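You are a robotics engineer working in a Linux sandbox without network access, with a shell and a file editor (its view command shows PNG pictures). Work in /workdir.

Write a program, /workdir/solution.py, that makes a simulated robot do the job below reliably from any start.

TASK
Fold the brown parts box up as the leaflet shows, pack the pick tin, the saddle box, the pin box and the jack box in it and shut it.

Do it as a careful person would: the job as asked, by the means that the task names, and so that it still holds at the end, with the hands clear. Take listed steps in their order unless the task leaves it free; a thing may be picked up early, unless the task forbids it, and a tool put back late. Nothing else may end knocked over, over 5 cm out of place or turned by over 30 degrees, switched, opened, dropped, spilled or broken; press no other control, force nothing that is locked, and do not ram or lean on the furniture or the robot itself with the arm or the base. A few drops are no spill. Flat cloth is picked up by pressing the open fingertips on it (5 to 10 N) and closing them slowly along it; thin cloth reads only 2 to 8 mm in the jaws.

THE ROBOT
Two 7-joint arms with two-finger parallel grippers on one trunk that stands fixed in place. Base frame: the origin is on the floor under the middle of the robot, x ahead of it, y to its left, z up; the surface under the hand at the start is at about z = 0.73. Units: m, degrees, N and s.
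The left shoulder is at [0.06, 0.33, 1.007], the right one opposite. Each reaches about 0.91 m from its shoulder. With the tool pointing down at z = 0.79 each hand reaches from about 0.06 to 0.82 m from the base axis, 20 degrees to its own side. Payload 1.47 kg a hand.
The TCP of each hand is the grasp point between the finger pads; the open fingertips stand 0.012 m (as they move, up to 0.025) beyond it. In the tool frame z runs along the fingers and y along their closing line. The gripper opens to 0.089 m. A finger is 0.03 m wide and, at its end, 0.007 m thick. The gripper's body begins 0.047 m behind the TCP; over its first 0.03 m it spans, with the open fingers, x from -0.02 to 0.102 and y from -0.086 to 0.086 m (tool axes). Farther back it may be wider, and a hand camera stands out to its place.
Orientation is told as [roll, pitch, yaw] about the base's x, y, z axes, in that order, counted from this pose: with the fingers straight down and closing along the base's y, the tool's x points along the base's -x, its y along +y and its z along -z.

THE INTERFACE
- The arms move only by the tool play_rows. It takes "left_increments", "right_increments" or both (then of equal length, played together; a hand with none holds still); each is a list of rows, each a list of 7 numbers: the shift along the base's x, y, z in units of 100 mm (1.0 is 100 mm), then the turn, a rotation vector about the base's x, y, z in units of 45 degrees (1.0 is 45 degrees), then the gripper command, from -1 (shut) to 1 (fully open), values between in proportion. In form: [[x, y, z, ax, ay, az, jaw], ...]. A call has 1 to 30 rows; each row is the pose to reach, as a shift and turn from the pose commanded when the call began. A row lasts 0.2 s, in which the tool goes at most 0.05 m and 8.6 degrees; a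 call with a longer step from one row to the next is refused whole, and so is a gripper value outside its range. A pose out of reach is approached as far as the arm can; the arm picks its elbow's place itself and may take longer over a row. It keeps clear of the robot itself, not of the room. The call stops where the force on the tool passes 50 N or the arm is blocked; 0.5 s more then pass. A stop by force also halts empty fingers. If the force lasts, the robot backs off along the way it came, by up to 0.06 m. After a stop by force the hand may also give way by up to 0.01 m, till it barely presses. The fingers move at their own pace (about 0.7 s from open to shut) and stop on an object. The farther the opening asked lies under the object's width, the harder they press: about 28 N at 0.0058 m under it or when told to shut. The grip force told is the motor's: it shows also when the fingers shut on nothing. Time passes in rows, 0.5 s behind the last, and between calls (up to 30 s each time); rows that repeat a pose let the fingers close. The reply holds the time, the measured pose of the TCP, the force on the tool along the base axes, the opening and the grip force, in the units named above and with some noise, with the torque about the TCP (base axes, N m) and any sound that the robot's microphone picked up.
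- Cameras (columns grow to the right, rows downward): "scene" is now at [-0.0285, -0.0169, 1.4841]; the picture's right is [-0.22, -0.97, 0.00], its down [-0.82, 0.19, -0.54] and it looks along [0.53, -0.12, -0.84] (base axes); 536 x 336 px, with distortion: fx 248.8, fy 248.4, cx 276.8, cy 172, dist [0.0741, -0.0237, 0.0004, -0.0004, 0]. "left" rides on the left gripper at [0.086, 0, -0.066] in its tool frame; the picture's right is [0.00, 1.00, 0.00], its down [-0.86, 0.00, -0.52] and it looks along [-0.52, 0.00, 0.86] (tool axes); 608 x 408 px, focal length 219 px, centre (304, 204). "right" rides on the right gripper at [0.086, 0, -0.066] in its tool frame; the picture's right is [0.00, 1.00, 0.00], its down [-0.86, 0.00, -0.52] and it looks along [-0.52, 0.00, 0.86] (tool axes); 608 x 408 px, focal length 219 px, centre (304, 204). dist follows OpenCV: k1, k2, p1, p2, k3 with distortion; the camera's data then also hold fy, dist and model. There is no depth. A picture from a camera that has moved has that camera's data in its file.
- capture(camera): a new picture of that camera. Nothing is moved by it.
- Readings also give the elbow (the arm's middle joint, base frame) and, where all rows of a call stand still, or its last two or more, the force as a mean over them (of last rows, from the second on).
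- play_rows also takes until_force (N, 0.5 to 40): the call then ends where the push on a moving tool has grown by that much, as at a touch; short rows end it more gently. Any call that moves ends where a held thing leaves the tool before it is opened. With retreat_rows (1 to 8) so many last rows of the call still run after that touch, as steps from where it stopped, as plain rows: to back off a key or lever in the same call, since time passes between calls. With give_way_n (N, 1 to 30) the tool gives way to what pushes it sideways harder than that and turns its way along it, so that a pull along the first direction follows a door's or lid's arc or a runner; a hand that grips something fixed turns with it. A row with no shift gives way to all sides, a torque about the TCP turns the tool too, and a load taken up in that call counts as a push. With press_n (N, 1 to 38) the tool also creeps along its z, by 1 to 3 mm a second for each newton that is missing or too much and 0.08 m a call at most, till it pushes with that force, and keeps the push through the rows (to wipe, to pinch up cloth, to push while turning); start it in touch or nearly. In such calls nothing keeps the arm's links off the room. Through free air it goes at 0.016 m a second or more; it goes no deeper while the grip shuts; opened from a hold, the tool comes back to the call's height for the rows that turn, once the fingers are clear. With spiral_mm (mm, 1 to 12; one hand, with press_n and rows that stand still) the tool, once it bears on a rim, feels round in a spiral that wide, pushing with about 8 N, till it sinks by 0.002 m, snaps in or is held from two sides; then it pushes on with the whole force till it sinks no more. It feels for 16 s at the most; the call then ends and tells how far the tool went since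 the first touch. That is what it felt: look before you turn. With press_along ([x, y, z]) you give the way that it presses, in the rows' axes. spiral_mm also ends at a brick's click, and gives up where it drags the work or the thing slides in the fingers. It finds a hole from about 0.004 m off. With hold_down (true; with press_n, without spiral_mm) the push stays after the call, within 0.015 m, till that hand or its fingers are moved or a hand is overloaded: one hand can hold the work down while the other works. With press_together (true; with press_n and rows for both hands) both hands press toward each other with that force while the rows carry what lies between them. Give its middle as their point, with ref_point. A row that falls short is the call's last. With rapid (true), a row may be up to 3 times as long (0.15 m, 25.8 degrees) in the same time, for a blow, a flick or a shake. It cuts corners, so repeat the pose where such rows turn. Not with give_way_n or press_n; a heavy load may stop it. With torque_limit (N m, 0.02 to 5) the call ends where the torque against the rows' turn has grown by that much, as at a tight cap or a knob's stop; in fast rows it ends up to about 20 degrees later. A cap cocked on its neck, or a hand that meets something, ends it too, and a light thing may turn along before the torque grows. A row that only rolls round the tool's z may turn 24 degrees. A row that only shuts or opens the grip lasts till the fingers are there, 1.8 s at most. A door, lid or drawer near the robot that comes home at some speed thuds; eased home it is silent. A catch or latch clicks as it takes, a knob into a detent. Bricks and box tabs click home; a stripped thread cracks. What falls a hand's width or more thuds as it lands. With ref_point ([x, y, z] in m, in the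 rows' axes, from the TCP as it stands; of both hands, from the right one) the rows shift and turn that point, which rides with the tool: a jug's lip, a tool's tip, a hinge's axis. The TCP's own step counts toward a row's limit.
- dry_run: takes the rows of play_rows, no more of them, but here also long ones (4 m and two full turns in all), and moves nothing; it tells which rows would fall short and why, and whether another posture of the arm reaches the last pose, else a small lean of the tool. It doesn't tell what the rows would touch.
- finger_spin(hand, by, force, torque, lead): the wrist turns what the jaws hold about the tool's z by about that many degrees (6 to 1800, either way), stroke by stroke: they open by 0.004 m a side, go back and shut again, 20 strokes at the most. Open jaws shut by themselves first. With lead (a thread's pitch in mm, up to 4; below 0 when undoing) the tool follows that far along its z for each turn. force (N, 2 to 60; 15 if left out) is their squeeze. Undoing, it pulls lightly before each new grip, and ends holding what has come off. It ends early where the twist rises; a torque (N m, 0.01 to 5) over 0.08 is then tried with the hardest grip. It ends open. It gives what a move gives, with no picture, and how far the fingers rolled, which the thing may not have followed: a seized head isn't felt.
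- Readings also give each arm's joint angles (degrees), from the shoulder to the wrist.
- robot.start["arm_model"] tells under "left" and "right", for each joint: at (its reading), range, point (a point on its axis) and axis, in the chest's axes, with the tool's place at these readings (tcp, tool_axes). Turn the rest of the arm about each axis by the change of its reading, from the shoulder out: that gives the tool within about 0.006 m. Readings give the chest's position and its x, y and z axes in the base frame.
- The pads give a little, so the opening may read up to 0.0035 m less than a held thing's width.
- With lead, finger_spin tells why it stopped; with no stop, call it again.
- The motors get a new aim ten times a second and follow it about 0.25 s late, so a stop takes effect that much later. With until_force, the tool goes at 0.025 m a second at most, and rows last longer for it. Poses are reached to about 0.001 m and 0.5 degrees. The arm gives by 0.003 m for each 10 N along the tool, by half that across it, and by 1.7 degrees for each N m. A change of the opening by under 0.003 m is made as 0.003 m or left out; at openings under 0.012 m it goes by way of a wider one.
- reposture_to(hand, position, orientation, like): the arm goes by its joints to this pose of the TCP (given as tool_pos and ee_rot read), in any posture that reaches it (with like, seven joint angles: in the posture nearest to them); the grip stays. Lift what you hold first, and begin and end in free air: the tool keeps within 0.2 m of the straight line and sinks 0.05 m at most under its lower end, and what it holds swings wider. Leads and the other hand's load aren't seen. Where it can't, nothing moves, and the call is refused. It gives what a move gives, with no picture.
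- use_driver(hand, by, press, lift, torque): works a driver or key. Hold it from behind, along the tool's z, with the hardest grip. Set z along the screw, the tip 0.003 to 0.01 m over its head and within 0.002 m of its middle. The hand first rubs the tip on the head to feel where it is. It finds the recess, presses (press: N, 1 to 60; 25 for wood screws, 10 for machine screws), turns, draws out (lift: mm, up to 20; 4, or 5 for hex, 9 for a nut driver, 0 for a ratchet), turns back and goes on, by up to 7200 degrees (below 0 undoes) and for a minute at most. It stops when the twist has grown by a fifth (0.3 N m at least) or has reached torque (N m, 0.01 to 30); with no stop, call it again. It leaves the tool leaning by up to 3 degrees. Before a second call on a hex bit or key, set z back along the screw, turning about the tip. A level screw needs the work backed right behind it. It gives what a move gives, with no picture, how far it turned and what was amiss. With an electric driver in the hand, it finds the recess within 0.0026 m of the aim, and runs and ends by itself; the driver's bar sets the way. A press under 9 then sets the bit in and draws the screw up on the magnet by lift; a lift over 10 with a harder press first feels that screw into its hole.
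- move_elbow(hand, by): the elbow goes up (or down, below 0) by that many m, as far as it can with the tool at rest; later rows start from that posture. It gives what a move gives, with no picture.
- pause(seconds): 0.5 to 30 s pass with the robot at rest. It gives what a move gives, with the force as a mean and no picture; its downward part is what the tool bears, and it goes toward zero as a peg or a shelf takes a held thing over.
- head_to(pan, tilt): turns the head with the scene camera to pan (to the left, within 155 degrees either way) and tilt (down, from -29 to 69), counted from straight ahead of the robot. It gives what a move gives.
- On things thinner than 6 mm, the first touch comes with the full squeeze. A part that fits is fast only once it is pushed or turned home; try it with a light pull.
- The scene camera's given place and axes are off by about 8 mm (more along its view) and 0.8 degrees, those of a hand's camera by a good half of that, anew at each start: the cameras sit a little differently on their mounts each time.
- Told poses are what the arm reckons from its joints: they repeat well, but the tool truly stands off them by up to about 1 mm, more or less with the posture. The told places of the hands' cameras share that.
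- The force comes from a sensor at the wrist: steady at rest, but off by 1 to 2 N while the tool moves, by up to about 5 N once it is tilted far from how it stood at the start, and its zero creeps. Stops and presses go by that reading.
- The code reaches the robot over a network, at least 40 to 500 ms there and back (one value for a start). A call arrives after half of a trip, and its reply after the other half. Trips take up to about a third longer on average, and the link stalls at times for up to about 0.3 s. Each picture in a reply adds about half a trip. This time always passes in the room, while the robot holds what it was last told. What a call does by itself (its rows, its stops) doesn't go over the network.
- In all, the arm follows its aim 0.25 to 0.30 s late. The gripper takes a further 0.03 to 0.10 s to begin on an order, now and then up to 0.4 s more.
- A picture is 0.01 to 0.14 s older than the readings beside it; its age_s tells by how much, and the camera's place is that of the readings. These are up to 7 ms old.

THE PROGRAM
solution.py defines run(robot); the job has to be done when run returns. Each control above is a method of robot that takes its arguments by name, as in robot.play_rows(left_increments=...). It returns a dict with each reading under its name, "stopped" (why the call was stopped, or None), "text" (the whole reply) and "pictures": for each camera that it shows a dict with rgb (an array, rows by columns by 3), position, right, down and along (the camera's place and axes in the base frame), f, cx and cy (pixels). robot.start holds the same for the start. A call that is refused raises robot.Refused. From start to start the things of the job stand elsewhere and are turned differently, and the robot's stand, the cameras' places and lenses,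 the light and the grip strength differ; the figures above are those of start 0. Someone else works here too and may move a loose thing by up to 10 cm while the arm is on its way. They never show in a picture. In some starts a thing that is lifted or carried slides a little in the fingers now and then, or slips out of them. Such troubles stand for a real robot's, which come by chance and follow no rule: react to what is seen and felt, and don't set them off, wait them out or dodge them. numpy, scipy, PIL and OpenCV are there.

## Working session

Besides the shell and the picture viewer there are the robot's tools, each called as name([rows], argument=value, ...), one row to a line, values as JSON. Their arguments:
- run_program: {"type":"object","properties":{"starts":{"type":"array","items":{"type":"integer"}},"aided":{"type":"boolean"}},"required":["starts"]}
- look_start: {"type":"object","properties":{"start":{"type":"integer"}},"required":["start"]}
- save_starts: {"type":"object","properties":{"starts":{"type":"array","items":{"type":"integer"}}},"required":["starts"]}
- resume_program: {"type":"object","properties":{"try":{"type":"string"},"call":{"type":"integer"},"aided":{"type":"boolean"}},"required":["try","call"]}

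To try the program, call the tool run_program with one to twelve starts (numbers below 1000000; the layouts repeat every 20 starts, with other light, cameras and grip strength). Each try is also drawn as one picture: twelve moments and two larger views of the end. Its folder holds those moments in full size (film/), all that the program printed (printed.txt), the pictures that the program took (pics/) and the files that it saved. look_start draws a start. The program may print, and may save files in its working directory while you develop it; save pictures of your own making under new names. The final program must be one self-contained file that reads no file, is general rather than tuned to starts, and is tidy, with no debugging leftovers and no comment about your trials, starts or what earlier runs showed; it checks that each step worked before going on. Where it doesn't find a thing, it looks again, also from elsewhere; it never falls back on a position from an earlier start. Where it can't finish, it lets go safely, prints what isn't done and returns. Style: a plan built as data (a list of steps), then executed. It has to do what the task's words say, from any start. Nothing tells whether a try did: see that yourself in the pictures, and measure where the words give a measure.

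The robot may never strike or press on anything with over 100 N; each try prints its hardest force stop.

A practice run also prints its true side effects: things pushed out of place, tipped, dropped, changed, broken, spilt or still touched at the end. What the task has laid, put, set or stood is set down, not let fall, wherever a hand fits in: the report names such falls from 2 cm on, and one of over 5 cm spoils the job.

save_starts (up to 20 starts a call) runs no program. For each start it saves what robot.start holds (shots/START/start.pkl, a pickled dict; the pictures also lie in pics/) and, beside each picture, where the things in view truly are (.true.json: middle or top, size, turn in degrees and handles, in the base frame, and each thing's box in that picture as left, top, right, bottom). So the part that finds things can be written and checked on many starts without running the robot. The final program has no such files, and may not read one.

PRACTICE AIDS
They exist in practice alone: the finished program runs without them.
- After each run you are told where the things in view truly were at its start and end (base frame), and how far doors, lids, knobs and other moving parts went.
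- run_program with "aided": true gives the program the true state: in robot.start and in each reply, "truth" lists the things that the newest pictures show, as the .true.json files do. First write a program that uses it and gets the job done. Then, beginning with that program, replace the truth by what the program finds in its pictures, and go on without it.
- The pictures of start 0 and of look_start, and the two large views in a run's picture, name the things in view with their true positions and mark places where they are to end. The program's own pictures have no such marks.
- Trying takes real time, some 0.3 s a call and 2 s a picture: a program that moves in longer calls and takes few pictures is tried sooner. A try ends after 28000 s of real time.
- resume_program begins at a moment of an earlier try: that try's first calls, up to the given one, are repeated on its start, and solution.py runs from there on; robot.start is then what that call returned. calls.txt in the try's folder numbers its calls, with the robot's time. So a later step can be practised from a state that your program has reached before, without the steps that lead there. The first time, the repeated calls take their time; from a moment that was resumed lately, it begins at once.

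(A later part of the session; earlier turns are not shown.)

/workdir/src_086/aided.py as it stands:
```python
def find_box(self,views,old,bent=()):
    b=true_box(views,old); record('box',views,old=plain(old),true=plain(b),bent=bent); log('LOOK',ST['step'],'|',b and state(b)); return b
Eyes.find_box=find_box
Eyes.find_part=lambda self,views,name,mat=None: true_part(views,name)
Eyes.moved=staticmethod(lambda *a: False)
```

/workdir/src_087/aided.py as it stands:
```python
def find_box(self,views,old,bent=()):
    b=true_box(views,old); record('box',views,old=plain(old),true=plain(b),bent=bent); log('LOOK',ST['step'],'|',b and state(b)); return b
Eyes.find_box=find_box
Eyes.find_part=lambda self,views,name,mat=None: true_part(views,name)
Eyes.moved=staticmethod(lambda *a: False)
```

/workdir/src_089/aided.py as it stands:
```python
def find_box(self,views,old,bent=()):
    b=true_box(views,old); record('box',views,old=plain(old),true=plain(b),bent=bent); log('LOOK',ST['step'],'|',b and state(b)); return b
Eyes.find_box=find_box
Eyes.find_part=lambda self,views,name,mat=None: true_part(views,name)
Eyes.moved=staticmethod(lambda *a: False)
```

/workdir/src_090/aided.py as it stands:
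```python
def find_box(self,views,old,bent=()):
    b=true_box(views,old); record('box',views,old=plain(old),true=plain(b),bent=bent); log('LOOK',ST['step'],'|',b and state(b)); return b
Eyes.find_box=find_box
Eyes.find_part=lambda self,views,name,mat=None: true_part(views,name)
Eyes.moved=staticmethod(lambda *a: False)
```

resume_program(try="104_start110", call=98, aided=true)

```text
start 110: the program ran to its end; ended at 183 s after 12 calls; force stops 0; side effects: parts box is still touched; parts box left side is still touched; picture: runs/105_start110/film.png
truly, at the start (base frame, m): brown parts box middle [0.527, 0.101, 0.732], turned -30.0 degrees; pick tin middle [0.631, -0.115, 0.738], turned 94.0 degrees; brown parts box inside top [0.528, 0.103, 0.733], turned -30.0 degrees; saddle box middle [0.694, -0.202, 0.738], turned -174.0 degrees; pin box middle [0.559, -0.152, 0.738], turned 62.0 degrees; jack box middle [0.761, -0.03, 0.739], turned 43.0 degrees; brown parts box left side middle [0.431, 0.157, 0.732], turned to -0.0 degrees (shut 90.0, open 0.0); brown parts box left back ear middle [0.478, 0.238, 0.732], turned to -0.0 degrees (shut 90.0, open 0.0); brown parts box left front ear middle [0.383, 0.075, 0.732], turned to -0.0 degrees (shut 90.0, open 0.0); brown parts box back wall middle [0.574, 0.182, 0.732], turned to -0.1 degrees (shut 90.0, open 0.0); brown parts box front wall middle [0.48, 0.02, 0.732], turned to -0.0 degrees (shut 90.0, open 0.0); brown parts box left lid wing middle [0.534, 0.312, 0.731], turned to 0.0 degrees (shut 90.0, open 0.0); brown parts box wall top middle [0.466, -0.004, 0.732], turned to 0.0 degrees (shut 90.0, open 0.0); brown parts box inner wall middle [0.452, -0.028, 0.732], turned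 to 0.0 degrees (shut 90.0, open 0.0); brown parts box lid middle [0.619, 0.259, 0.731], turned to 0.1 degrees (shut 90.0, open 0.0); brown parts box right side middle [0.623, 0.045, 0.732], turned to -0.0 degrees (shut 90.0, open 0.0)
truly, at the end (base frame, m): brown parts box middle [0.529, 0.102, 0.731], turned -30.0 degrees; pick tin middle [0.43, -0.346, 0.738], turned 180.0 degrees; brown parts box inside top [0.53, 0.103, 0.733], turned -30.0 degrees; saddle box middle [0.53, -0.345, 0.738], turned -90.0 degrees; pin box middle [0.43, -0.445, 0.738], turned 90.0 degrees; jack box middle [0.53, -0.436, 0.739], turned 90.0 degrees; brown parts box left side middle [0.433, 0.158, 0.731], turned to -0.0 degrees (shut 90.0, open 0.0); brown parts box front wall middle [0.482, 0.021, 0.732], turned to 0.0 degrees (shut 90.0, open 0.0); brown parts box left front ear middle [0.386, 0.075, 0.732], turned to 0.0 degrees (shut 90.0, open 0.0); brown parts box left back ear middle [0.48, 0.238, 0.731], turned to 0.1 degrees (shut 90.0, open 0.0); brown parts box back wall middle [0.576, 0.183, 0.731], turned to 0.0 degrees (shut 90.0, open 0.0); brown parts box right side middle [0.625, 0.046, 0.731], turned to 0.0 degrees (shut 90.0, open 0.0); brown parts box wall top middle [0.468, -0.004, 0.732], turned to -0.0 degrees (shut 90.0, open 0.0); brown parts box right front ear middle [0.577, -0.036, 0.732], turned to 0.0 degrees (shut 90.0, open 0.0); brown parts box right back ear middle [0.672, 0.126, 0.732], turned to 0.0 degrees (shut 90.0, open 0.0); brown parts box inner wall middle [0.454, -0.027, 0.732], turned to -0.0 degrees (shut 90.0, open 0.0)
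truly, parts that move: brown parts box left side turns from 90 (shut) to 0 (open) degrees: -0 at the start, -0 to -0 on the way, -0 at the end; brown parts box left back ear turns from 90 (shut) to 0 (open) degrees: -0 at the start, -0 to 0.1 on the way, 0.1 at the end; brown parts box left front ear turns from 90 (shut) to 0 (open) degrees: -0 at the start, -0 to -0 on the way, 0 at the end; brown parts box back wall turns from 90 (shut) to 0 (open) degrees: -0.1 at the start, -0.1 to 0.1 on the way, 0 at the end; brown parts box front wall turns from 90 (shut) to 0 (open) degrees: -0 at the start, -0 to -0 on the way, 0 at the end; brown parts box left lid wing turns from 90 (shut) to 0 (open) degrees: 0 at the start, 0 to 0 on the way, 0 at the end; brown parts box wall top turns from 90 (shut) to 0 (open) degrees: 0 at the start, 0 to 0 on the way, -0 at the end; brown parts box inner wall turns from 90 (shut) to 0 (open) degrees: 0 at the start, 0 to 0 on the way, -0 at the end
[0.4 0.2 0.7] 0.0515
1.5 L [425.8 160.4 757.1] [-4.2  1.7  7.8] 51.5 R [533.9  95.3 759.9] [-0.7 -1.  24.5] [-0.07, -0.1, -0.02] None
3.0 L [427.1 159.8 757. ] [-4.1  1.5  7.7] 51.5 R [534.   95.3 759.9] [-0.6 -0.9 24.4] [-0.07, -0.09, -0.01] None
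4.5 L [427.8 159.2 756.9] [-3.7  1.8  7.4] 51.5 R [534.   95.3 759.9] [-0.8 -0.9 24.4] [-0.07, -0.1, -0.02] None
6.0 L [429.3 158.5 757.1] [-4.4  1.1  7.6] 51.5 R [534.   95.3 759.9] [-0.7 -0.9 24.5] [-0.08, -0.09, -0.02] None
7.5 L [430. 158. 757.] [-4.7  2.3  8.2] 51.5 R [534.   95.3 759.9] [-0.7 -0.9 24.4] [-0.07, -0.1, -0.02] None
9.0 L [430.3 157.6 756.8] [-6.6  4.5  9. ] 52.3 R [534.   95.3 759.9] [-0.6 -1.  24.4] [-0.06, -0.1, -0.02] None
10.5 L [430.6 157.4 756.7] [-8.1  4.3  9.9] 52.6 R [534.   95.3 759.9] [-0.5 -1.  24.3] [-0.05, -0.1, -0.02] None
12.0 L [431.6 157.1 756.4] [-8.7  5.8  9.1] 53.8 R [534.   95.3 759.9] [-0.7 -0.9 24.3] [-0.07, -0.12, -0.02] None
13.5 L [431.9 157.  756.3] [-10.8   5.9  10.4] 54.2 R [534.   95.3 759.9] [-0.4 -0.8 24.1] [-0.06, -0.11, -0.01] None
15.0 L [432.4 156.4 756. ] [-12.1   7.7  11.8] 55.4 R [534.   95.3 759.9] [-0.2 -1.  24.2] [-0.05, -0.11, -0.01] None
16.5 L [432.8 156.1 755.9] [-12.7   9.8  12.8] 55.8 R [534.2  95.2 759.9] [ 0.  -0.8 24. ] [-0.06, -0.13, -0.01] None
18.0 L [433.7 155.7 755.9] [-14.2   9.3  13.5] 55.8 R [534.8  94.6 759.8] [ 1.  -1.1 23.7] [-0.03, -0.12, 0.02] None
```

```bash
cd /workdir && ls && cp -r src src_104 && wc -l src/*.py && cat mk.sh && cat sm.sh
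```

```text
__pycache__
crop.py
dv.py
exp.py
lg.sh
lib0.py
mk.sh
mock.py
o1.txt
pics
runs
shots
sm.sh
solution.py
src
src_079
src_080
src_086
src_087
src_089
src_090
src_old
st.sh
start0
t.py
t1.py
t10.py
t11.py
t12.py
t13.py
t14.py
t15.py
t16.py
t17.py
t18.py
t19.py
t2.py
t20.py
t21.py
t22.py
t23.py
t24.py
t25.py
t3.py
t4.py
t5.py
t6.py
t7.py
t8.py
t9.py
v
    5 src/aided.py
   33 src/head.py
  691 src/job.py
  102 src/log.py
  305 src/motion.py
  485 src/vision.py
 1621 total
#!/bin/bash
# mk.sh aided|log|final [STOP] [RESUME run] [RESUME step]
cd /workdir; cat src/head.py src/motion.py src/vision.py src/job.py > solution.py
if [ "$1" != final ]; then cat src/log.py >> solution.py; echo "STOP=${2:-None}; RESUME=$([ -n "$3" ] && echo "('$3',$4)" || echo None)" >> solution.py; fi
if [ "$1" = aided ]; then cat src/aided.py >> solution.py; fi
if [ "$1" != final ] && [ -f exp.py ]; then cat exp.py >> solution.py; fi
python3 -m py_compile solution.py
#!/bin/bash
# sm.sh RUN: summary of each start
for d in /workdir/runs/$(printf %03d $((10#$1)))_*; do echo -n "$(basename $d): "; grep "^LOOK" $d/log.txt | sed 's/^LOOK //; s/ |.*//' | uniq -c | awk '$1>1 && !/find the blank/ || $1>2 {printf "%s; ", $0}' | tr -s ' '; echo
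grep -E "^(MOVED|TILT)|SEARCH|\| None|None err" $d/log.txt | grep -v "find the blank" | cut -c1-170
grep "^LOOK" $d/log.txt | awk -F'err ' '{split($2,a,/[, ]/); if (a[1]^2+a[2]^2>12) print}' | grep -v "find the blank" | cut -c1-170
grep -E "^CAL|^LOOK shut" $d/log.txt | cut -c1-170; done
```

```bash
cd /workdir && cat src/head.py src/motion.py
```

```text
"""Folds the parts box as its leaflet shows, packs the four parts and shuts the lid.

The job is the list PLAN at the end of this file. Each step has a test, made on what the cameras and the
fingers report, and is repeated until that test holds. Points in the base frame are in m; points in a Frame
or at a Hinge are in mm; angles are in degrees.
"""
import re
from collections import namedtuple
from functools import cached_property
from itertools import product

import cv2
import numpy as np
from scipy.spatial.transform import Rotation as Rot

MM = 1e-3
TABLE = 0.73
LEFT, RIGHT = "left", "right"
HANDS = (LEFT, RIGHT)
SIGN = {LEFT: 1, RIGHT: -1}
OTHER = {LEFT: RIGHT, RIGHT: LEFT}
UP = np.array([0.0, 0.0, 1.0])
DOWN = np.diag([-1.0, 1.0, -1.0])
FULL = 0.0889

# Length, width and height of each part, and its place in the box.
PARTS = {"pick tin": (56, 38, 16), "saddle box": (58, 34, 17), "pin box": (52, 36, 16), "jack box": (54, 40, 18)}
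SLOTS = {"pick tin": (37, -22), "saddle box": (-36, 28), "pin box": (38, 28), "jack box": (-38, -22)}


class Trouble(Exception):
    """Something did not go as planned; the step is begun again after a new look."""


# ---------------------------------------------------------------- geometry

def rot(axis, angle):
    return Rot.from_euler(axis, angle, degrees=True).as_matrix()


def unit(angle):
    return np.array([np.cos(np.radians(angle)), np.sin(np.radians(angle))])


def bearing(vector):
    return np.degrees(np.arctan2(vector[1], vector[0]))


def wrap(angle, period=360):
    return (angle + period / 2) % period - period / 2


def tool(yaw, lean=0, toward=0):
    """Axes of a tool that points down, is turned by yaw and leans its body toward a bearing."""
    return rot("z", toward) @ rot("y", lean) @ rot("z", yaw - toward) @ DOWN


def tip_length(gap):
    """How far the fingers' ends stand beyond the TCP at this opening."""
    return np.sqrt(0.055 ** 2 - (0.03547 - (FULL - gap) / 2) ** 2) - 0.03004


class Pose:
    """A hand's pose: the point between the fingers' ends, the tool's axes and the opening."""

    def __init__(self, tip, axes, gap):
        self.tip, self.axes, self.gap = np.array(tip, float), np.array(axes, float), float(gap)

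    @property
    def tcp(self):
        return self.tip - self.axes[:, 2] * tip_length(self.gap)

    def shifted(self, by):
        return Pose(self.tip + by, self.axes, self.gap)

    def backed(self, mm):
        return self.shifted(-mm * MM * self.axes[:, 2])

    def opened(self, mm):
        return Pose(self.tip, self.axes, min(mm * MM, FULL))

    def swung(self, point, axis, angle):
        turn = Rot.from_rotvec(np.radians(angle) * np.asarray(axis)).as_matrix()
        return Pose(point + turn @ (self.tip - point), turn @ self.axes, self.gap)

    def toward(self, other, part):
        turn = Rot.from_rotvec(part * Rot.from_matrix(other.axes @ self.axes.T).as_rotvec()).as_matrix()
        return Pose(self.tip + part * (other.tip - self.tip), turn @ self.axes, self.gap + part * (other.gap - self.gap))


class Frame:
    """A place and a turn on the table."""

    def __init__(self, x, y, yaw):
        self.origin, self.yaw, self.axes = np.array([x, y, TABLE]), yaw, rot("z", yaw)

    def point(self, x, y, z=0):
        return self.origin + self.axes @ np.array([x, y, z]) * MM

    def local(self, point):
        return (point - self.origin) @ self.axes / MM

    def pose(self, x, y, z, axes, gap=0):
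        return Pose(self.point(x, y, z), self.axes @ axes, min(gap * MM, FULL))

    def distance(self, other):
        return np.linalg.norm(self.origin - other.origin) / MM


class Hinge:
    """A crease as one hand works on it: d runs outward from the crease, z up from the table.

    The fingers close across the crease, and the hand leans outward.
    """

    def __init__(self, frame, at, outward, hand, flipped=False):
        self.origin, self.hand, self.sign = frame.point(*at), hand, SIGN[hand] * (-1 if flipped else 1)
        self.out = frame.axes @ np.r_[unit(outward), 0]

    def centred(self, d, z, lean, gap=0):
        """The pose with the middle between the fingers' ends at (d, z)."""
        cos, sin = unit(lean)
        along, across = -(sin * self.out + cos * UP), self.sign * (sin * UP - cos * self.out)
        return Pose(self.origin + (d * self.out + z * UP) * MM, np.c_[np.cross(across, along), across, along], gap * MM)

    def pose(self, d, z, lean, gap):
        """The pose with the outer finger's end at (d, z)."""
        cos, sin = unit(lean)
        return self.centred(d - cos * gap / 2, z + sin * gap / 2, lean, gap)

    def spanning(self, inner, outer):
        """The pose with the two fingers' ends at these points."""
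        span = np.subtract(inner, outer)
        return self.pose(*outer, 180 - bearing(span) % 360, np.hypot(*span))

    def under(self, angle, radius, lean, gap=24):
        """The outer finger bears the panel, raised to this angle, from below."""
        return self.pose(*(radius * unit(angle) + 1.5 * unit(angle - 90) + (0, 1.5)), lean, gap)

    def astride(self, angle, gap, radius=22):
        """The fingers lie along both faces of the panel, raised to this angle."""
        return self.centred(*(radius * unit(angle) + (0, 1.5)), 90 - angle, gap)

    def outer_finger(self, pose):
        """(d, z) of the outer finger's end in this pose."""
        end = (pose.tip - self.sign * pose.axes[:, 1] * pose.gap / 2 - self.origin) / MM
        return np.array([end @ self.out, end[2]])


# ---------------------------------------------------------------- the arms

class Chain:
    """One arm's kinematics, in the base frame."""

    def __init__(self, model, chest, chest_axes):
        self.zero, self.limits = np.radians(model["at"]), np.radians(model["range"])
        self.points = chest + np.array(model["point"]) @ chest_axes
        self.spin = np.array(model["axis"]) @ chest_axes
        self.spin /= np.linalg.norm(self.spin, axis=1)[:, None]
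        self.tcp = chest + np.array(model["tcp"]) @ chest_axes
        self.axes = Rot.from_matrix((np.array(model["tool_axes"]) @ chest_axes).T).as_matrix()
        self.shoulder = self.points[0]

    def forward(self, q):
        turns = Rot.from_rotvec(self.spin * (q - self.zero)[:, None]).as_matrix()
        r, t, points, spins = np.eye(3), np.zeros(3), [], []
        for turn, point, spin in zip(turns, self.points, self.spin):
            points.append(r @ point + t)
            spins.append(r @ spin)
            r, t = r @ turn, t + r @ (point - turn @ point)
        return r @ self.tcp + t, r @ self.axes, np.array(points), np.array(spins)

    def solve(self, pose, q, rest):
        """Joint angles near q that reach the pose, drawn toward the rest posture; None if there are none."""
        weight = np.array([0.3, 0.3, 1.0, 0.0, 0.3, 0.1, 0.02])
        for step in range(60):
            tcp, axes, points, spins = self.forward(q)
            error = np.r_[pose.tcp - tcp, 0.3 * Rot.from_matrix(pose.axes @ axes.T).as_rotvec()]
            if step > 20 and np.linalg.norm(error) < 5e-4:
                return q
            jacobian = np.vstack([np.cross(spins, tcp - points).T, 0.3 * spins.T])
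            inverse = jacobian.T @ np.linalg.inv(jacobian @ jacobian.T + 1e-4 * np.eye(6))
            change = inverse @ error + (step < 20) * 0.5 * (np.eye(7) - inverse @ jacobian) @ (weight * (rest - q))
            change *= min(1.0, 0.4 / (np.abs(change).max() + 1e-9))
            q = np.clip(q + change, self.limits[:, 0] + 0.1, self.limits[:, 1] - 0.1)
        return None

    def posture(self, pose):
        """Joint angles with the elbow up, the forearm unrolled and the last joint near its middle, or None."""
        wrist = pose.tcp - 0.25 * pose.axes[:, 2] - self.shoulder
        rest = np.radians([bearing(wrist) * self.spin[0, 2], 15, 0, 115, 0, 60, 0])
        found = [self.solve(pose, np.r_[rest[:6], roll], rest) for roll in (0, 2, -2)]
        found = [q for q in found if q is not None]
        weight = np.array([0.3, 0.3, 1, 0, 0.5, 0.1, 0.1])
        return np.degrees(min(found, key=lambda q: weight @ (q - rest) ** 2)) if found else None

    def ease(self, pose):
        """How far (degrees) the posture for a pose is from a stretched or folded elbow and from a straight wrist."""
        q = self.posture(pose)
        return -90 if q is None else min(q[3] - 30, 176 - q[3], q[5] + 10)

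    def reaches(self, pose):
        """Whether the pose is reached with the elbow still bent and room left in the last joint."""
        q = self.posture(pose)
        return q is not None and q[3] > 50 and abs(q[6]) < 155


class Arms:
    """Moves the hands through poses and keeps track of what they were last told."""

    def __init__(self, robot):
        self.robot, self.last, self.clicks = robot, robot.start, 0
        chest, chest_axes = np.array(self.last["chest position"]), np.array(self.last["chest axes"])
        self.chain = {h: Chain(self.last["arm_model"][h], chest, chest_axes) for h in HANDS}
        self.aim = {h: self.measured(h) for h in HANDS}

    def measured(self, hand, gap=None):
        axes = Rot.from_euler("xyz", self.last[hand + "_ee_rot"], degrees=True).as_matrix() @ DOWN
        gap = np.clip(self.last[hand + "_opening"], 0, FULL) if gap is None else gap
        return Pose(np.array(self.last[hand + "_tool_pos"]) + axes[:, 2] * tip_length(gap), axes, gap)

    def force(self, hand):
        return np.array(self.last[hand + "_ft_force"])

    def opening(self, hand):
        return self.last[hand + "_opening"] / MM

    def note(self, reply):
        self.last = reply
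        self.clicks += "".join(re.findall(r"heard:.*", reply["text"])).count("click")

    def pause(self, seconds):
        self.note(self.robot.pause(seconds=seconds))

    def settle(self, *hands):
        """Takes the measured poses as the aims, as the robot does after a stop."""
        for hand in hands:
            self.aim[hand] = self.measured(hand, self.aim[hand].gap)

    def rows(self, hand, poses):
        base = self.aim[hand]
        return [np.r_[(p.tcp - base.tcp) * 10, Rot.from_matrix(p.axes @ base.axes.T).as_rotvec(degrees=True) / 45,
                      np.clip(2 * p.gap / FULL - 1, -1, 1)].tolist() for p in poses]

    def play(self, poses, carrying=False, **options):
        """Plays one pose a row. Card that slides off a fingertip is no loss unless the hand is carrying it."""
        still = {h: self.aim[h] for h in HANDS if h not in poses}
        while len(next(iter(poses.values()))):
            part, poses = {h: p[:30] for h, p in poses.items()}, {h: p[30:] for h, p in poses.items()}
            self.note(self.robot.play_rows(**{h + "_increments": self.rows(h, p) for h, p in part.items()}, **options))
            self.aim.update({h: p[-1] for h, p in part.items()})
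            why = self.last["stopped"] or next((key for key in self.last if "out of reach" in key), None)
            if why or options:
                self.settle(*(HANDS if self.last["stopped"] else part))
            if why and (carrying or options or "left the tool" not in why):
                raise Trouble(why)
            if why:
                row = int(re.search(r"row (\d+)", why).group(1))
                rest = {h: p[min(row, len(p) - 1):] + poses[h] for h, p in part.items()}
                rest.update({h: [pose] * len(next(iter(rest.values()))) for h, pose in still.items()})
                lead = self.between({h: [self.aim[h], p[0]] for h, p in rest.items()}, 0.1, 30)
                poses = {h: lead[h] + p[1:] for h, p in rest.items()}

    @staticmethod
    def between(ways, speed, turn):
        """Rows along the hands' waypoints, within a speed (m/s) and a rate of turn (degrees/s)."""
        poses = {h: [] for h in ways}
        for i in range(len(next(iter(ways.values()))) - 1):
            seconds = max(max(np.linalg.norm(b.tcp - a.tcp) / speed, np.linalg.norm(b.tip - a.tip) / speed,
                              np.degrees(Rot.from_matrix(b.axes @ a.axes.T).magnitude()) / turn, abs(b.gap - a.gap) / 0.1)
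                          for a, b in (w[i:i + 2] for w in ways.values()))
            count = int(np.ceil(seconds / 0.2 - 1e-6))
            for h, w in ways.items():
                poses[h] += [w[i].toward(w[i + 1], (k + 1) / count) for k in range(count)]
        return {h: p or [ways[h][-1]] for h, p in poses.items()}

    def move(self, ways, speed=0.2, turn=40, wait=0, rest=0, **options):
        """Moves each hand through its pose or list of poses, with still rows before (wait) and after (rest)."""
        ways = {h: w if isinstance(w, list) else [w] for h, w in ways.items()}
        poses = self.between({h: [self.aim[h]] + w for h, w in ways.items()}, speed, turn)
        self.play({h: [self.aim[h]] * wait + p + [p[-1]] * rest for h, p in poses.items()}, **options)

    def lower(self, hand, height):
        """Goes straight down to a height, or until the hand or its load touches something."""
        pose = self.aim[hand]
        poses = self.between({hand: [pose, pose.shifted((height - pose.tip[2]) * UP)]}, 0.025, 40)[hand][:30]
        self.note(self.robot.play_rows(**{hand + "_increments": self.rows(hand, poses)}, until_force=6))
        self.settle(*(HANDS if self.last["stopped"] else [hand]))

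    def press(self, hand, touch, newtons):
        """Aims so far beyond the pose of first touch that the hand bears straight down with this force, and stays so."""
        free = self.force(hand)
        self.move({hand: [touch, touch.shifted(-0.008 * UP)]}, speed=0.03, rest=2)
        for _ in range(4):
            excess = self.force(hand) - free - newtons * UP
            if np.abs(excess).max() < 2.5:
                break
            self.move({hand: self.aim[hand].shifted(excess / (2000, 2000, 2400))}, rest=1)

    @staticmethod
    def turn_of(hand, axes):
        """The tool's turn about the vertical, counted within the range that this arm's wrist has."""
        _, _, z, w = Rot.from_matrix(axes @ DOWN).as_quat()
        middle = 130 * SIGN[hand]
        return middle + wrap(np.degrees(2 * np.arctan2(z, w)) - middle)

    def way(self, hand, pose, height):
        """Waypoints up to a height (mm), across with the wrist turning the way that it can, and down to the pose."""
        high = [Pose([*p.tip[:2], max(p.tip[2], TABLE + height * MM)], p.axes, p.gap) for p in (self.aim[hand], pose)]
        turns = [self.turn_of(hand, p.axes) for p in high]
        leans = [Pose(p.tip, p.axes @ DOWN @ rot("z", -t), p.gap) for p, t in zip(high, turns)]
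        way = []
        for part in np.linspace(0, 1, 5):
            p = leans[0].toward(leans[1], part)
            way.append(Pose(p.tip, p.axes @ rot("z", np.interp(part, (0, 1), turns)) @ DOWN, p.gap))
        return way + [high[1].toward(pose, 0.85), pose]

    def go(self, poses, height=100, **options):
        self.move({h: self.way(h, p, height) for h, p in poses.items()}, speed=0.22, turn=42, **options)

    def could_go(self, hand, poses):
        """Whether the robot expects to reach each of these poses in turn, from where the hand is now."""
        rows = self.rows(hand, self.way(hand, poses[0], 100) + poses[1:])
        return "fall short" not in self.robot.dry_run(**{hand + "_increments": rows})["text"]

    def straighten(self, hand, pose):
        """Brings the arm by its joints to the pose, in its usual posture, unless it stands so already."""
        like = self.chain[hand].posture(pose)
        if like is None or np.abs(like - self.last[hand + "_joint angles"]).max() < 12:
            return
        tcp = Pose(pose.tip, pose.axes, self.aim[hand].gap).tcp
        angles = Rot.from_matrix(pose.axes @ DOWN).as_euler("xyz", degrees=True)
        try:
            self.note(self.robot.reposture_to(hand=hand, position=tcp.tolist(), orientation=angles.tolist(), like=like.tolist()))
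        except self.robot.Refused:
            return
        self.settle(hand)
```

```bash
cd /workdir && sed -n 1,360p src/job.py
```

```text
# ---------------------------------------------------------------- the job

ASIDE = -0.32  # The parts wait to the right of this y while the box is folded.


def finger_reach(direction, lean):
    """How far (mm) the shut, chamfered fingers stand out from their end's middle toward a bearing in the (y, z) plane."""
    corners = [side * across * unit(-lean) + back * unit(90 - lean) for across, back in ((4, 0), (13, 9), (13, 30)) for side in (-1, 1)]
    return max(corner @ unit(direction) for corner in corners)


def on_inner_wall(angles, along):
    """(d, z) at the front wall's crease of a point so far (mm) along the inner wall, for the three creases' angles."""
    return sum(length * unit(angle) for length, angle in zip((49, 6.9, along), np.cumsum(angles))) + (0, 1.5)


class Job:
    def __init__(self, robot):
        self.robot, self.arms, self.eyes = robot, Arms(robot), Eyes(robot)
        self.box, self.mat, self.views, self.parts = None, None, {}, {}
        self.carried, self.holder, self.wing_bends, self.attempt, self.acted = None, None, {}, 0, False

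    # ------------------------------------------------------------ looking

    def lookout(self, hand):
        """A pose high beside the box, from which the hand's camera sees all of it and the arm hides nothing."""
        points = np.array([(0.4, 0.08, 0)])
        if self.box:
            points = np.array([self.box.point(0, y) for y in ((0, 160) if self.box["back wall"] > 20 else (40,))])
        x = np.clip(points[:, 0].mean() + 0.07, 0.42, min(0.58, self.mat.far - 0.14) if self.mat else 0.5)
        y = SIGN[hand] * np.clip((SIGN[hand] * points[:, 1]).max() + 0.24, 0.12, 0.42)
        return Pose([x, y, TABLE + 0.22], tool(180, 20, 90 * SIGN[hand]), 0)

    def withdraw(self, *hands):
        """Lifts the hands clear and takes them to their lookouts."""
        arms = self.arms
        low = [h for h in hands if arms.aim[h].tip[2] < TABLE + 0.06]
        if low:
            arms.move({h: arms.aim[h].shifted(0.05 * UP) for h in low}, speed=0.12)
            arms.settle(*low)
        arms.go({h: self.lookout(h) for h in hands}, 190)
        self.holder = None

    def look(self, bent=()):
        """Finds the box and the angles of its creases; where it fails, the hands look from farther back and higher up."""
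        self.withdraw(*HANDS)
        for hand in HANDS:
            self.arms.straighten(hand, self.lookout(hand))
        for back, up in ((0, 0), (0.08, 0.03), (0.03, 0.09)):
            if back:
                self.arms.move({h: self.lookout(h).shifted((-back, 0, up)) for h in HANDS})
            self.views, self.parts = {camera: self.eyes.view(camera) for camera in ("scene", *HANDS)}, {}
            box = self.eyes.find_box(list(self.views.values()), self.box, bent)
            if box:
                self.box = box
                return
        raise Trouble("the box is not in sight")

    def part(self, name):
        """The part as the last look shows it, or None."""
        if name not in self.parts:
            self.parts[name] = self.eyes.find_part(list(self.views.values()), name, self.mat)
        return self.parts[name]

    def seek(self, name):
        """The part as the last look shows it, else as the right hand finds it from other places."""
        if not self.part(name):
            start = self.arms.aim[RIGHT]
            for x, y in ((0.38, -0.42), (0.38, -0.15), (0.52, -0.38), (0.5, -0.05)):
                self.arms.go({RIGHT: Pose([x, y, TABLE + 0.22], tool(180), 0)}, 220)
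                self.parts[name] = self.eyes.find_part([self.eyes.view(RIGHT), self.eyes.view("scene")], name, self.mat)
                if self.parts[name]:
                    break
            self.arms.go({RIGHT: start}, 220)
        if not self.part(name):
            raise Trouble(f"the {name} is not in sight")
        return self.part(name)

    def survey(self):
        """Finds the flat blank, sets the cameras right by it, and maps the mat."""
        arms, eyes = self.arms, self.eyes
        arms.note(self.robot.head_to(pan=(2, -8, 10)[self.attempt % 3], tilt=55))
        self.box = None
        for hand in HANDS:
            arms.straighten(hand, self.lookout(hand))
        self.look()
        views, target = list(self.views.values()), self.box.point(0, 50)
        for hand in HANDS:
            shoulder = arms.chain[hand].shoulder
            for turn in (50, 285):
                yaw = bearing(target - shoulder) + SIGN[hand] * turn
                reach = target[:2] - 0.035 * unit(yaw) - shoulder[:2]
                place = shoulder[:2] + reach * min(1, 0.56 / np.linalg.norm(reach))
                arms.go({hand: Pose([min(place[0], 0.52), place[1], TABLE + 0.2], tool(yaw), 0)}, 200)
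                views.append(eyes.view(hand))
            if hand == RIGHT:
                views.append(eyes.view("scene"))
            self.withdraw(hand)
        self.box = eyes.calibrate(views, self.box)
        parts = [eyes.find_part(views, name) for name in PARTS]
        if not all(parts):
            raise Trouble("not all the parts are in sight")
        self.mat = Mat([view for view in views if view.camera == "scene"], self.box, parts)
        eyes.table_edge = self.mat.near

    def approach(self, poses, height=100):
        """Takes the hands close to the box and makes sure that it has not been moved since the last look."""
        self.arms.go(poses, height)
        camera = next((h for h in HANDS if h not in poses and h != self.holder), "scene")
        if self.eyes.moved(self.views[camera], self.eyes.view(camera), self.box):
            raise Trouble("the box has been moved")

    def station(self, name):
        """Where the box is worked on, so that both hands reach and the lid stays clear of the leaflet."""
        near, far = self.mat.near, self.mat.far
        if name == "sides" and wrap(self.box.yaw) < 0:
            return Frame(min(max(0.42, near + 0.12), far - 0.32), 0.02, -90)
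        if name == "sides":
            return Frame(min(max(0.45, near + 0.19), far - 0.21), 0.02, 90)
        if name == "wings":
            return Frame(max(min(0.575, far - 0.1), near + 0.27), -0.01, 78)
        return Frame(max(0.45, near + 0.135), {"walls": 0.02, "flap": -0.06, "packing": -0.03}[name], 0)

    def stands_at(self, name):
        goal = self.station(name)
        return self.box.distance(goal) < 35 and abs(wrap(self.box.yaw - goal.yaw)) < 12

    # ------------------------------------------------------------ the parts

    def others(self, name):
        return [self.part(other) for other in PARTS if other != name and self.part(other)]

    def finger_room(self, name, pose):
        """How far (mm) the open fingers stay from the other parts in this pose."""
        fingers = [pose.tip + pose.axes @ (along * MM, side * (pose.gap / 2 + out * MM), 0)
                   for side in (-1, 1) for out in (0, 12) for along in (-15, 0, 15)]
        return min((np.max(np.abs(p.local(f)[:2]) - np.array(p.size[:2]) / 2) for p in self.others(name) for f in fingers), default=50)

    def choose_grip(self, name, part, upright):
        """The tool's turn and lean on the part that is within reach and keeps clearest of other things."""
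        choices = []
        for turn in (90, -90) if upright else (0, 90, 180, -90):
            for lean in (0,) if upright else (0, 12, -12, 22, 32):
                pose = self.grip_pose(part, turn, lean, 14)
                body, across, camera = pose.backed(65).tip, pose.axes[:, 1], pose.axes[:, 0]
                room = min(self.mat.room(p) for p in (body + 0.1 * camera, body + 0.08 * across, body - 0.08 * across))
                cost = abs(lean) + 8 * max(0, 6 - self.finger_room(name, pose)) + 2000 * max(0, 0.025 - room)
                choices.append((cost + abs(self.arms.turn_of(RIGHT, pose.axes) + (250 if upright else 130)) / 40, turn, lean))
        for _, turn, lean in sorted(choices):
            pose = self.grip_pose(part, turn, lean, 14)
            if self.arms.chain[RIGHT].reaches(pose) and self.arms.chain[RIGHT].reaches(pose.backed(60)):
                return turn, lean
        raise Trouble(f"the {name} is out of reach")

    @staticmethod
    def grip_pose(part, turn, lean, slack):
        width = part.size[0 if turn % 180 else 1]
        return part.pose(0, 0, 4.5 + 15 * abs(unit(lean)[1]), tool(turn, lean, turn), width + slack)

    def pick_up(self, name, upright):
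        """Grips the part after a last look from close above it; returns the part as found and the grip."""
        arms, part = self.arms, self.seek(name)
        for _ in range(4):
            grip = self.choose_grip(name, part, upright)
            arms.go({RIGHT: self.grip_pose(part, *grip, 20).backed(60)}, 90)
            expected, part = part, self.eyes.find_part([self.eyes.view(RIGHT)], name, self.mat)
            if part is None:
                raise Trouble(f"the {name} is no longer where it was")
            part = Part(*part.origin[:2], expected.yaw + wrap(part.yaw - expected.yaw, 180), part.size)
            if part.distance(expected) < 12 and abs(part.yaw - expected.yaw) < 12:
                break
        else:
            raise Trouble(f"the {name} does not lie still")
        arms.move({RIGHT: self.grip_pose(part, *grip, 14).backed(22)}, speed=0.08)
        arms.move({RIGHT: self.grip_pose(part, *grip, 14)}, speed=0.025, until_force=10)
        arms.move({RIGHT: self.grip_pose(part, *grip, -8)}, rest=1)
        self.carried = name, part.size[0 if grip[0] % 180 else 1]
        self.check_grip()
        return part, grip

    def check_grip(self):
        name, width = self.carried
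        if not -5 < self.arms.opening(RIGHT) - width < 3:
            raise Trouble(f"the {name} is not in the fingers")

    def put_down(self, pose, slack):
        """Lowers the carried part to the pose, which is on its support, and opens the fingers."""
        arms = self.arms
        self.check_grip()
        arms.move({RIGHT: pose.shifted(0.021 * UP)}, speed=0.1, carrying=True)
        arms.lower(RIGHT, pose.tip[2] - 0.0005)
        self.check_grip()
        if arms.aim[RIGHT].tip[2] > pose.tip[2] + 0.013:
            raise Trouble(f"the {self.carried[0]} has met something on its way down")
        pose, self.carried = arms.aim[RIGHT].opened(self.carried[1] + slack), None
        arms.move({RIGHT: pose}, rest=1)
        arms.move({RIGHT: pose.backed(60)}, speed=0.12)

    def free_spot(self, name):
        """The place on the right of the mat, out of the folding's way, that is nearest to hand."""
        first = max(0.35, self.mat.near + 0.07)
        spots = [Frame(x, y, 0) for x in np.arange(first, first + 0.3, 0.01) for y in np.arange(ASIDE - 0.025, -0.6, -0.01)]
        spots = [s for s in spots if self.mat.room(s.origin) > 0.09 and all(s.distance(p) > 88 for p in self.others(name))]
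        if not spots:
            raise Trouble(f"there is no free place for the {name}")
        return min(spots, key=lambda s: s.origin[0] - 1.05 * s.origin[1])

    def set_aside(self, name):
        spot = self.free_spot(name)
        part, grip = self.pick_up(name, upright=False)
        pose = self.grip_pose(Part(*spot.origin[:2], -90 - grip[0], part.size), *grip, -8)
        above = pose.shifted(0.024 * UP)
        self.arms.go({RIGHT: above}, (above.tip[2] - TABLE) / MM, carrying=True)
        self.put_down(pose, 14)

    def is_aside(self, name):
        place = self.seek(name).origin
        return place[1] < ASIDE and place[0] < 0.62 and self.mat.room(place) > 0.085

    def pack(self, name):
        """Carries the part low to the front wall, over it, and down to its place; a hemmed-in part is first set free."""
        if self.finger_room(name, self.grip_pose(self.seek(name), 90, 0, 14)) < 2:
            return self.set_aside(name)
        part, _ = self.pick_up(name, upright=True)
        (x, y), gap, arms, box = SLOTS[name], part.size[0] - 8, self.arms, self.box
        arms.go({RIGHT: box.pose(x, -120, 29, tool(90), gap)}, 29, carrying=True)
        self.check_grip()
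        if self.eyes.moved(self.views[LEFT], self.eyes.view(LEFT), box):
            raise Trouble("the box has been moved")
        arms.move({RIGHT: [box.pose(x, over, 61, tool(90), gap) for over in (-112, -22)]}, speed=0.15, carrying=True)
        self.put_down(box.pose(x, y, 7.5, tool(90), gap), 6)

    def is_packed(self, name):
        x, y, _ = self.box.local(self.seek(name).origin)
        return abs(x) < 60 and abs(y - 2) < 46

    # ------------------------------------------------------------ ways to handle card

    def hold(self, hand, x, y, toward, lean=18, height=100, raised=0):
        """Presses the card on the table with shut fingers, and keeps that push while the other hand works.

        A lid that is raised by some angle is pushed down first; the tray then tips up behind it.
        """
        arms, box = self.arms, self.box
        touch = box.pose(x, y, 3 + 15 * unit(lean)[1], tool(toward + 180, lean, toward))
        angles = np.linspace(raised + 14, 8, 5) if raised > 10 else [0]
        way = [Pose(touch.swung(box.point(0, 69.1), box.axes[:, 0], a).tip + 0.012 * UP, touch.axes, 0) for a in angles]
        self.approach({hand: way[0]}, height)
        if raised > 10:
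            arms.move({hand: way}, speed=0.06)
        arms.press(hand, touch, 26)
        self.holder = hand

    def hold_lid(self, hand, x, y, toward):
        box = self.box
        self.hold(hand, x, y, toward, lean=25, height=190, raised=box["back wall"] + box["lid"] - box["tray"])

    def pry(self, hinge, width, path, retreat, push):
        """Sets a fingertip on the table against a panel's edge and lifts the edge by friction along a path.

        Tells whether the edge stayed on the finger to the end.
        """
        arms, hand = self.arms, hinge.hand
        arms.go({hand: hinge.pose(width + 7, 20, 9, 50)}, 80)
        arms.move({hand: [hinge.pose(width + 7, z, 9, 50) for z in (8, -2)]}, speed=0.04)
        floor = hinge.outer_finger(arms.measured(hand))[1]
        arms.move({hand: hinge.pose(width + 5, floor - 1.5, 9, 50)})
        arms.move({hand: [hinge.pose(width + 5 + d, floor + z, lean, 50) for d, z, lean in path]},
                  speed=0.02, wait=9, press_n=push, press_along=(-hinge.out).tolist())
        loaded = arms.force(hand)
        arms.move({hand: retreat}, speed=0.045)
        arms.settle(hand)
        return (loaded - arms.force(hand)) @ hinge.out > 2

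    def slip_under(self, hinge, width):
        """Slides the outer finger, as a ramp, under a panel's edge that stands ajar."""
        arms, hand = self.arms, hinge.hand
        arms.move({hand: hinge.pose(width + 8, 5, 38, 30)}, speed=0.06, rest=1)
        free = arms.force(hand)
        arms.move({hand: hinge.pose(width - 9, 5, 38, 30)}, speed=0.04, rest=1)
        if (arms.force(hand) - free) @ hinge.out > 7:
            raise Trouble("the fingertip has met the card's edge")

    def lift(self, hinge, width, angle, push=12):
        """Gets the outer finger under a panel that stands at this angle, and raises it to 60 degrees."""
        arms, hand = self.arms, hinge.hand
        if angle < 10:
            path = [(*(width * (unit(a) - (1, 0))), 9 + 0.55 * a) for a in (12, 24, 36, 48)]
            self.pry(hinge, width, path, [hinge.under(40, width + 2, 38, 50), hinge.under(30, width + 20, 38, 40)], push)
        else:
            arms.go({hand: hinge.under(40, width + 22, 38, 30)}, 80)
        way = [hinge.under(40, width - 16, 38), hinge.under(60, 0.55 * width, 28)]
        if angle < 28:
            self.slip_under(hinge, width)
            way = [hinge.pose(width - 12, 5, 38, 30), hinge.under(25, width - 13, 38, 28)] + way
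        arms.move({hand: way}, speed=0.04)

    def pinch(self, hand, pose, least=1.2, most=7):
        self.arms.move({hand: pose}, rest=1)
        if not least < self.arms.opening(hand) < most:
            raise Trouble("the card is not between the fingers")

    def grab(self, hand, pose, height, **thickness):
        self.approach({hand: pose.opened(36).backed(50)}, height)
        self.arms.move({hand: pose.opened(36)}, speed=0.08)
        self.pinch(hand, pose, **thickness)

    def release(self, hand):
        pose = self.arms.aim[hand].opened(40)
        self.arms.move({hand: [pose, pose.backed(55)]}, speed=0.08)

    def drag(self, hand, goal):
        """Slides and turns the gripped box to the goal, keeping it off the leaflet."""
        box, grip, way = self.box, self.arms.aim[hand], []
        for part in np.linspace(0, 1, 9)[1:]:
            turn, place = part * wrap(goal.yaw - box.yaw), box.origin + part * (goal.origin - box.origin)
            ahead = (box.outline() @ rot("z", box.yaw + turn)[0]).max() * MM
            place[0] = min(place[0], self.mat.far - 0.025 - ahead)
            way.append(grip.swung(box.origin, UP, turn).shifted(place - box.origin))
        self.arms.move({hand: way}, speed=0.1, turn=30, carrying=True)
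        self.box = Box(*place[:2], goal.yaw, box.angles)

    def bring(self, name):
        """Takes the box by its right side wall to a station."""
        box = self.box
        hand = RIGHT if wrap(box.yaw) < -20 else LEFT
        if box.tipped:
            pose = box.pose(86.5, 18.6, 32, tool(90)).swung(box.point(0, 69.1, 1.5), box.axes[:, 0], -box["tray"])
            pose = Pose(pose.tip, box.axes @ tool(90, 18, 90), 0)
        else:
            pose = Hinge(box, (86.5, 0), 0, hand).astride(90, 0)
        self.grab(hand, pose, 180 if box["back wall"] > 20 else 100)
        self.drag(hand, self.station(name))
        self.release(hand)

    # ------------------------------------------------------------ the leaflet's steps

    def side_hinge(self, hand, flipped=False):
        """The side wall that faces this hand's way: its sign along the box's x, and its hinge."""
        side = 1 if SIGN[hand] * self.box.axes[1, 0] > 0 else -1
        return side, Hinge(self.box, (86.5 * side, 0), 90 - 90 * side, hand, flipped)

    def choose_side(self, hands):
        """The hand, and which way round, that has the easiest reach to its side wall; another one after failures."""
        choices = []
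        for hand in hands:
            chain, hinge = self.arms.chain[hand], self.side_hinge(hand)[1]
            q = chain.posture(hinge.pose(56, 0, 9, 50))
            for flipped in (False, True):
                hinge = self.side_hinge(hand, flipped)[1]
                way = [hinge.pose(58, 5, lean, 50) for lean in (9, 16, 24, 31, 38)] + [hinge.astride(a, 0) for a in (60, 70, 80, 90)]
                twisted = q is None or flipped != (abs(q[6]) > 90)
                ease = min(chain.ease(way[k]) for k in (0, 4, -1))
                choices.append((not self.arms.could_go(hand, way), twisted, -ease, hand, flipped))
        choices = [c for c in sorted(choices) if c[0] == min(choices)[0]]
        return choices[self.attempt // 3 % len(choices)][3:]

    def raise_side(self):
        """Raises a side wall and, by it, brings the blank to where both hands can work on it."""
```

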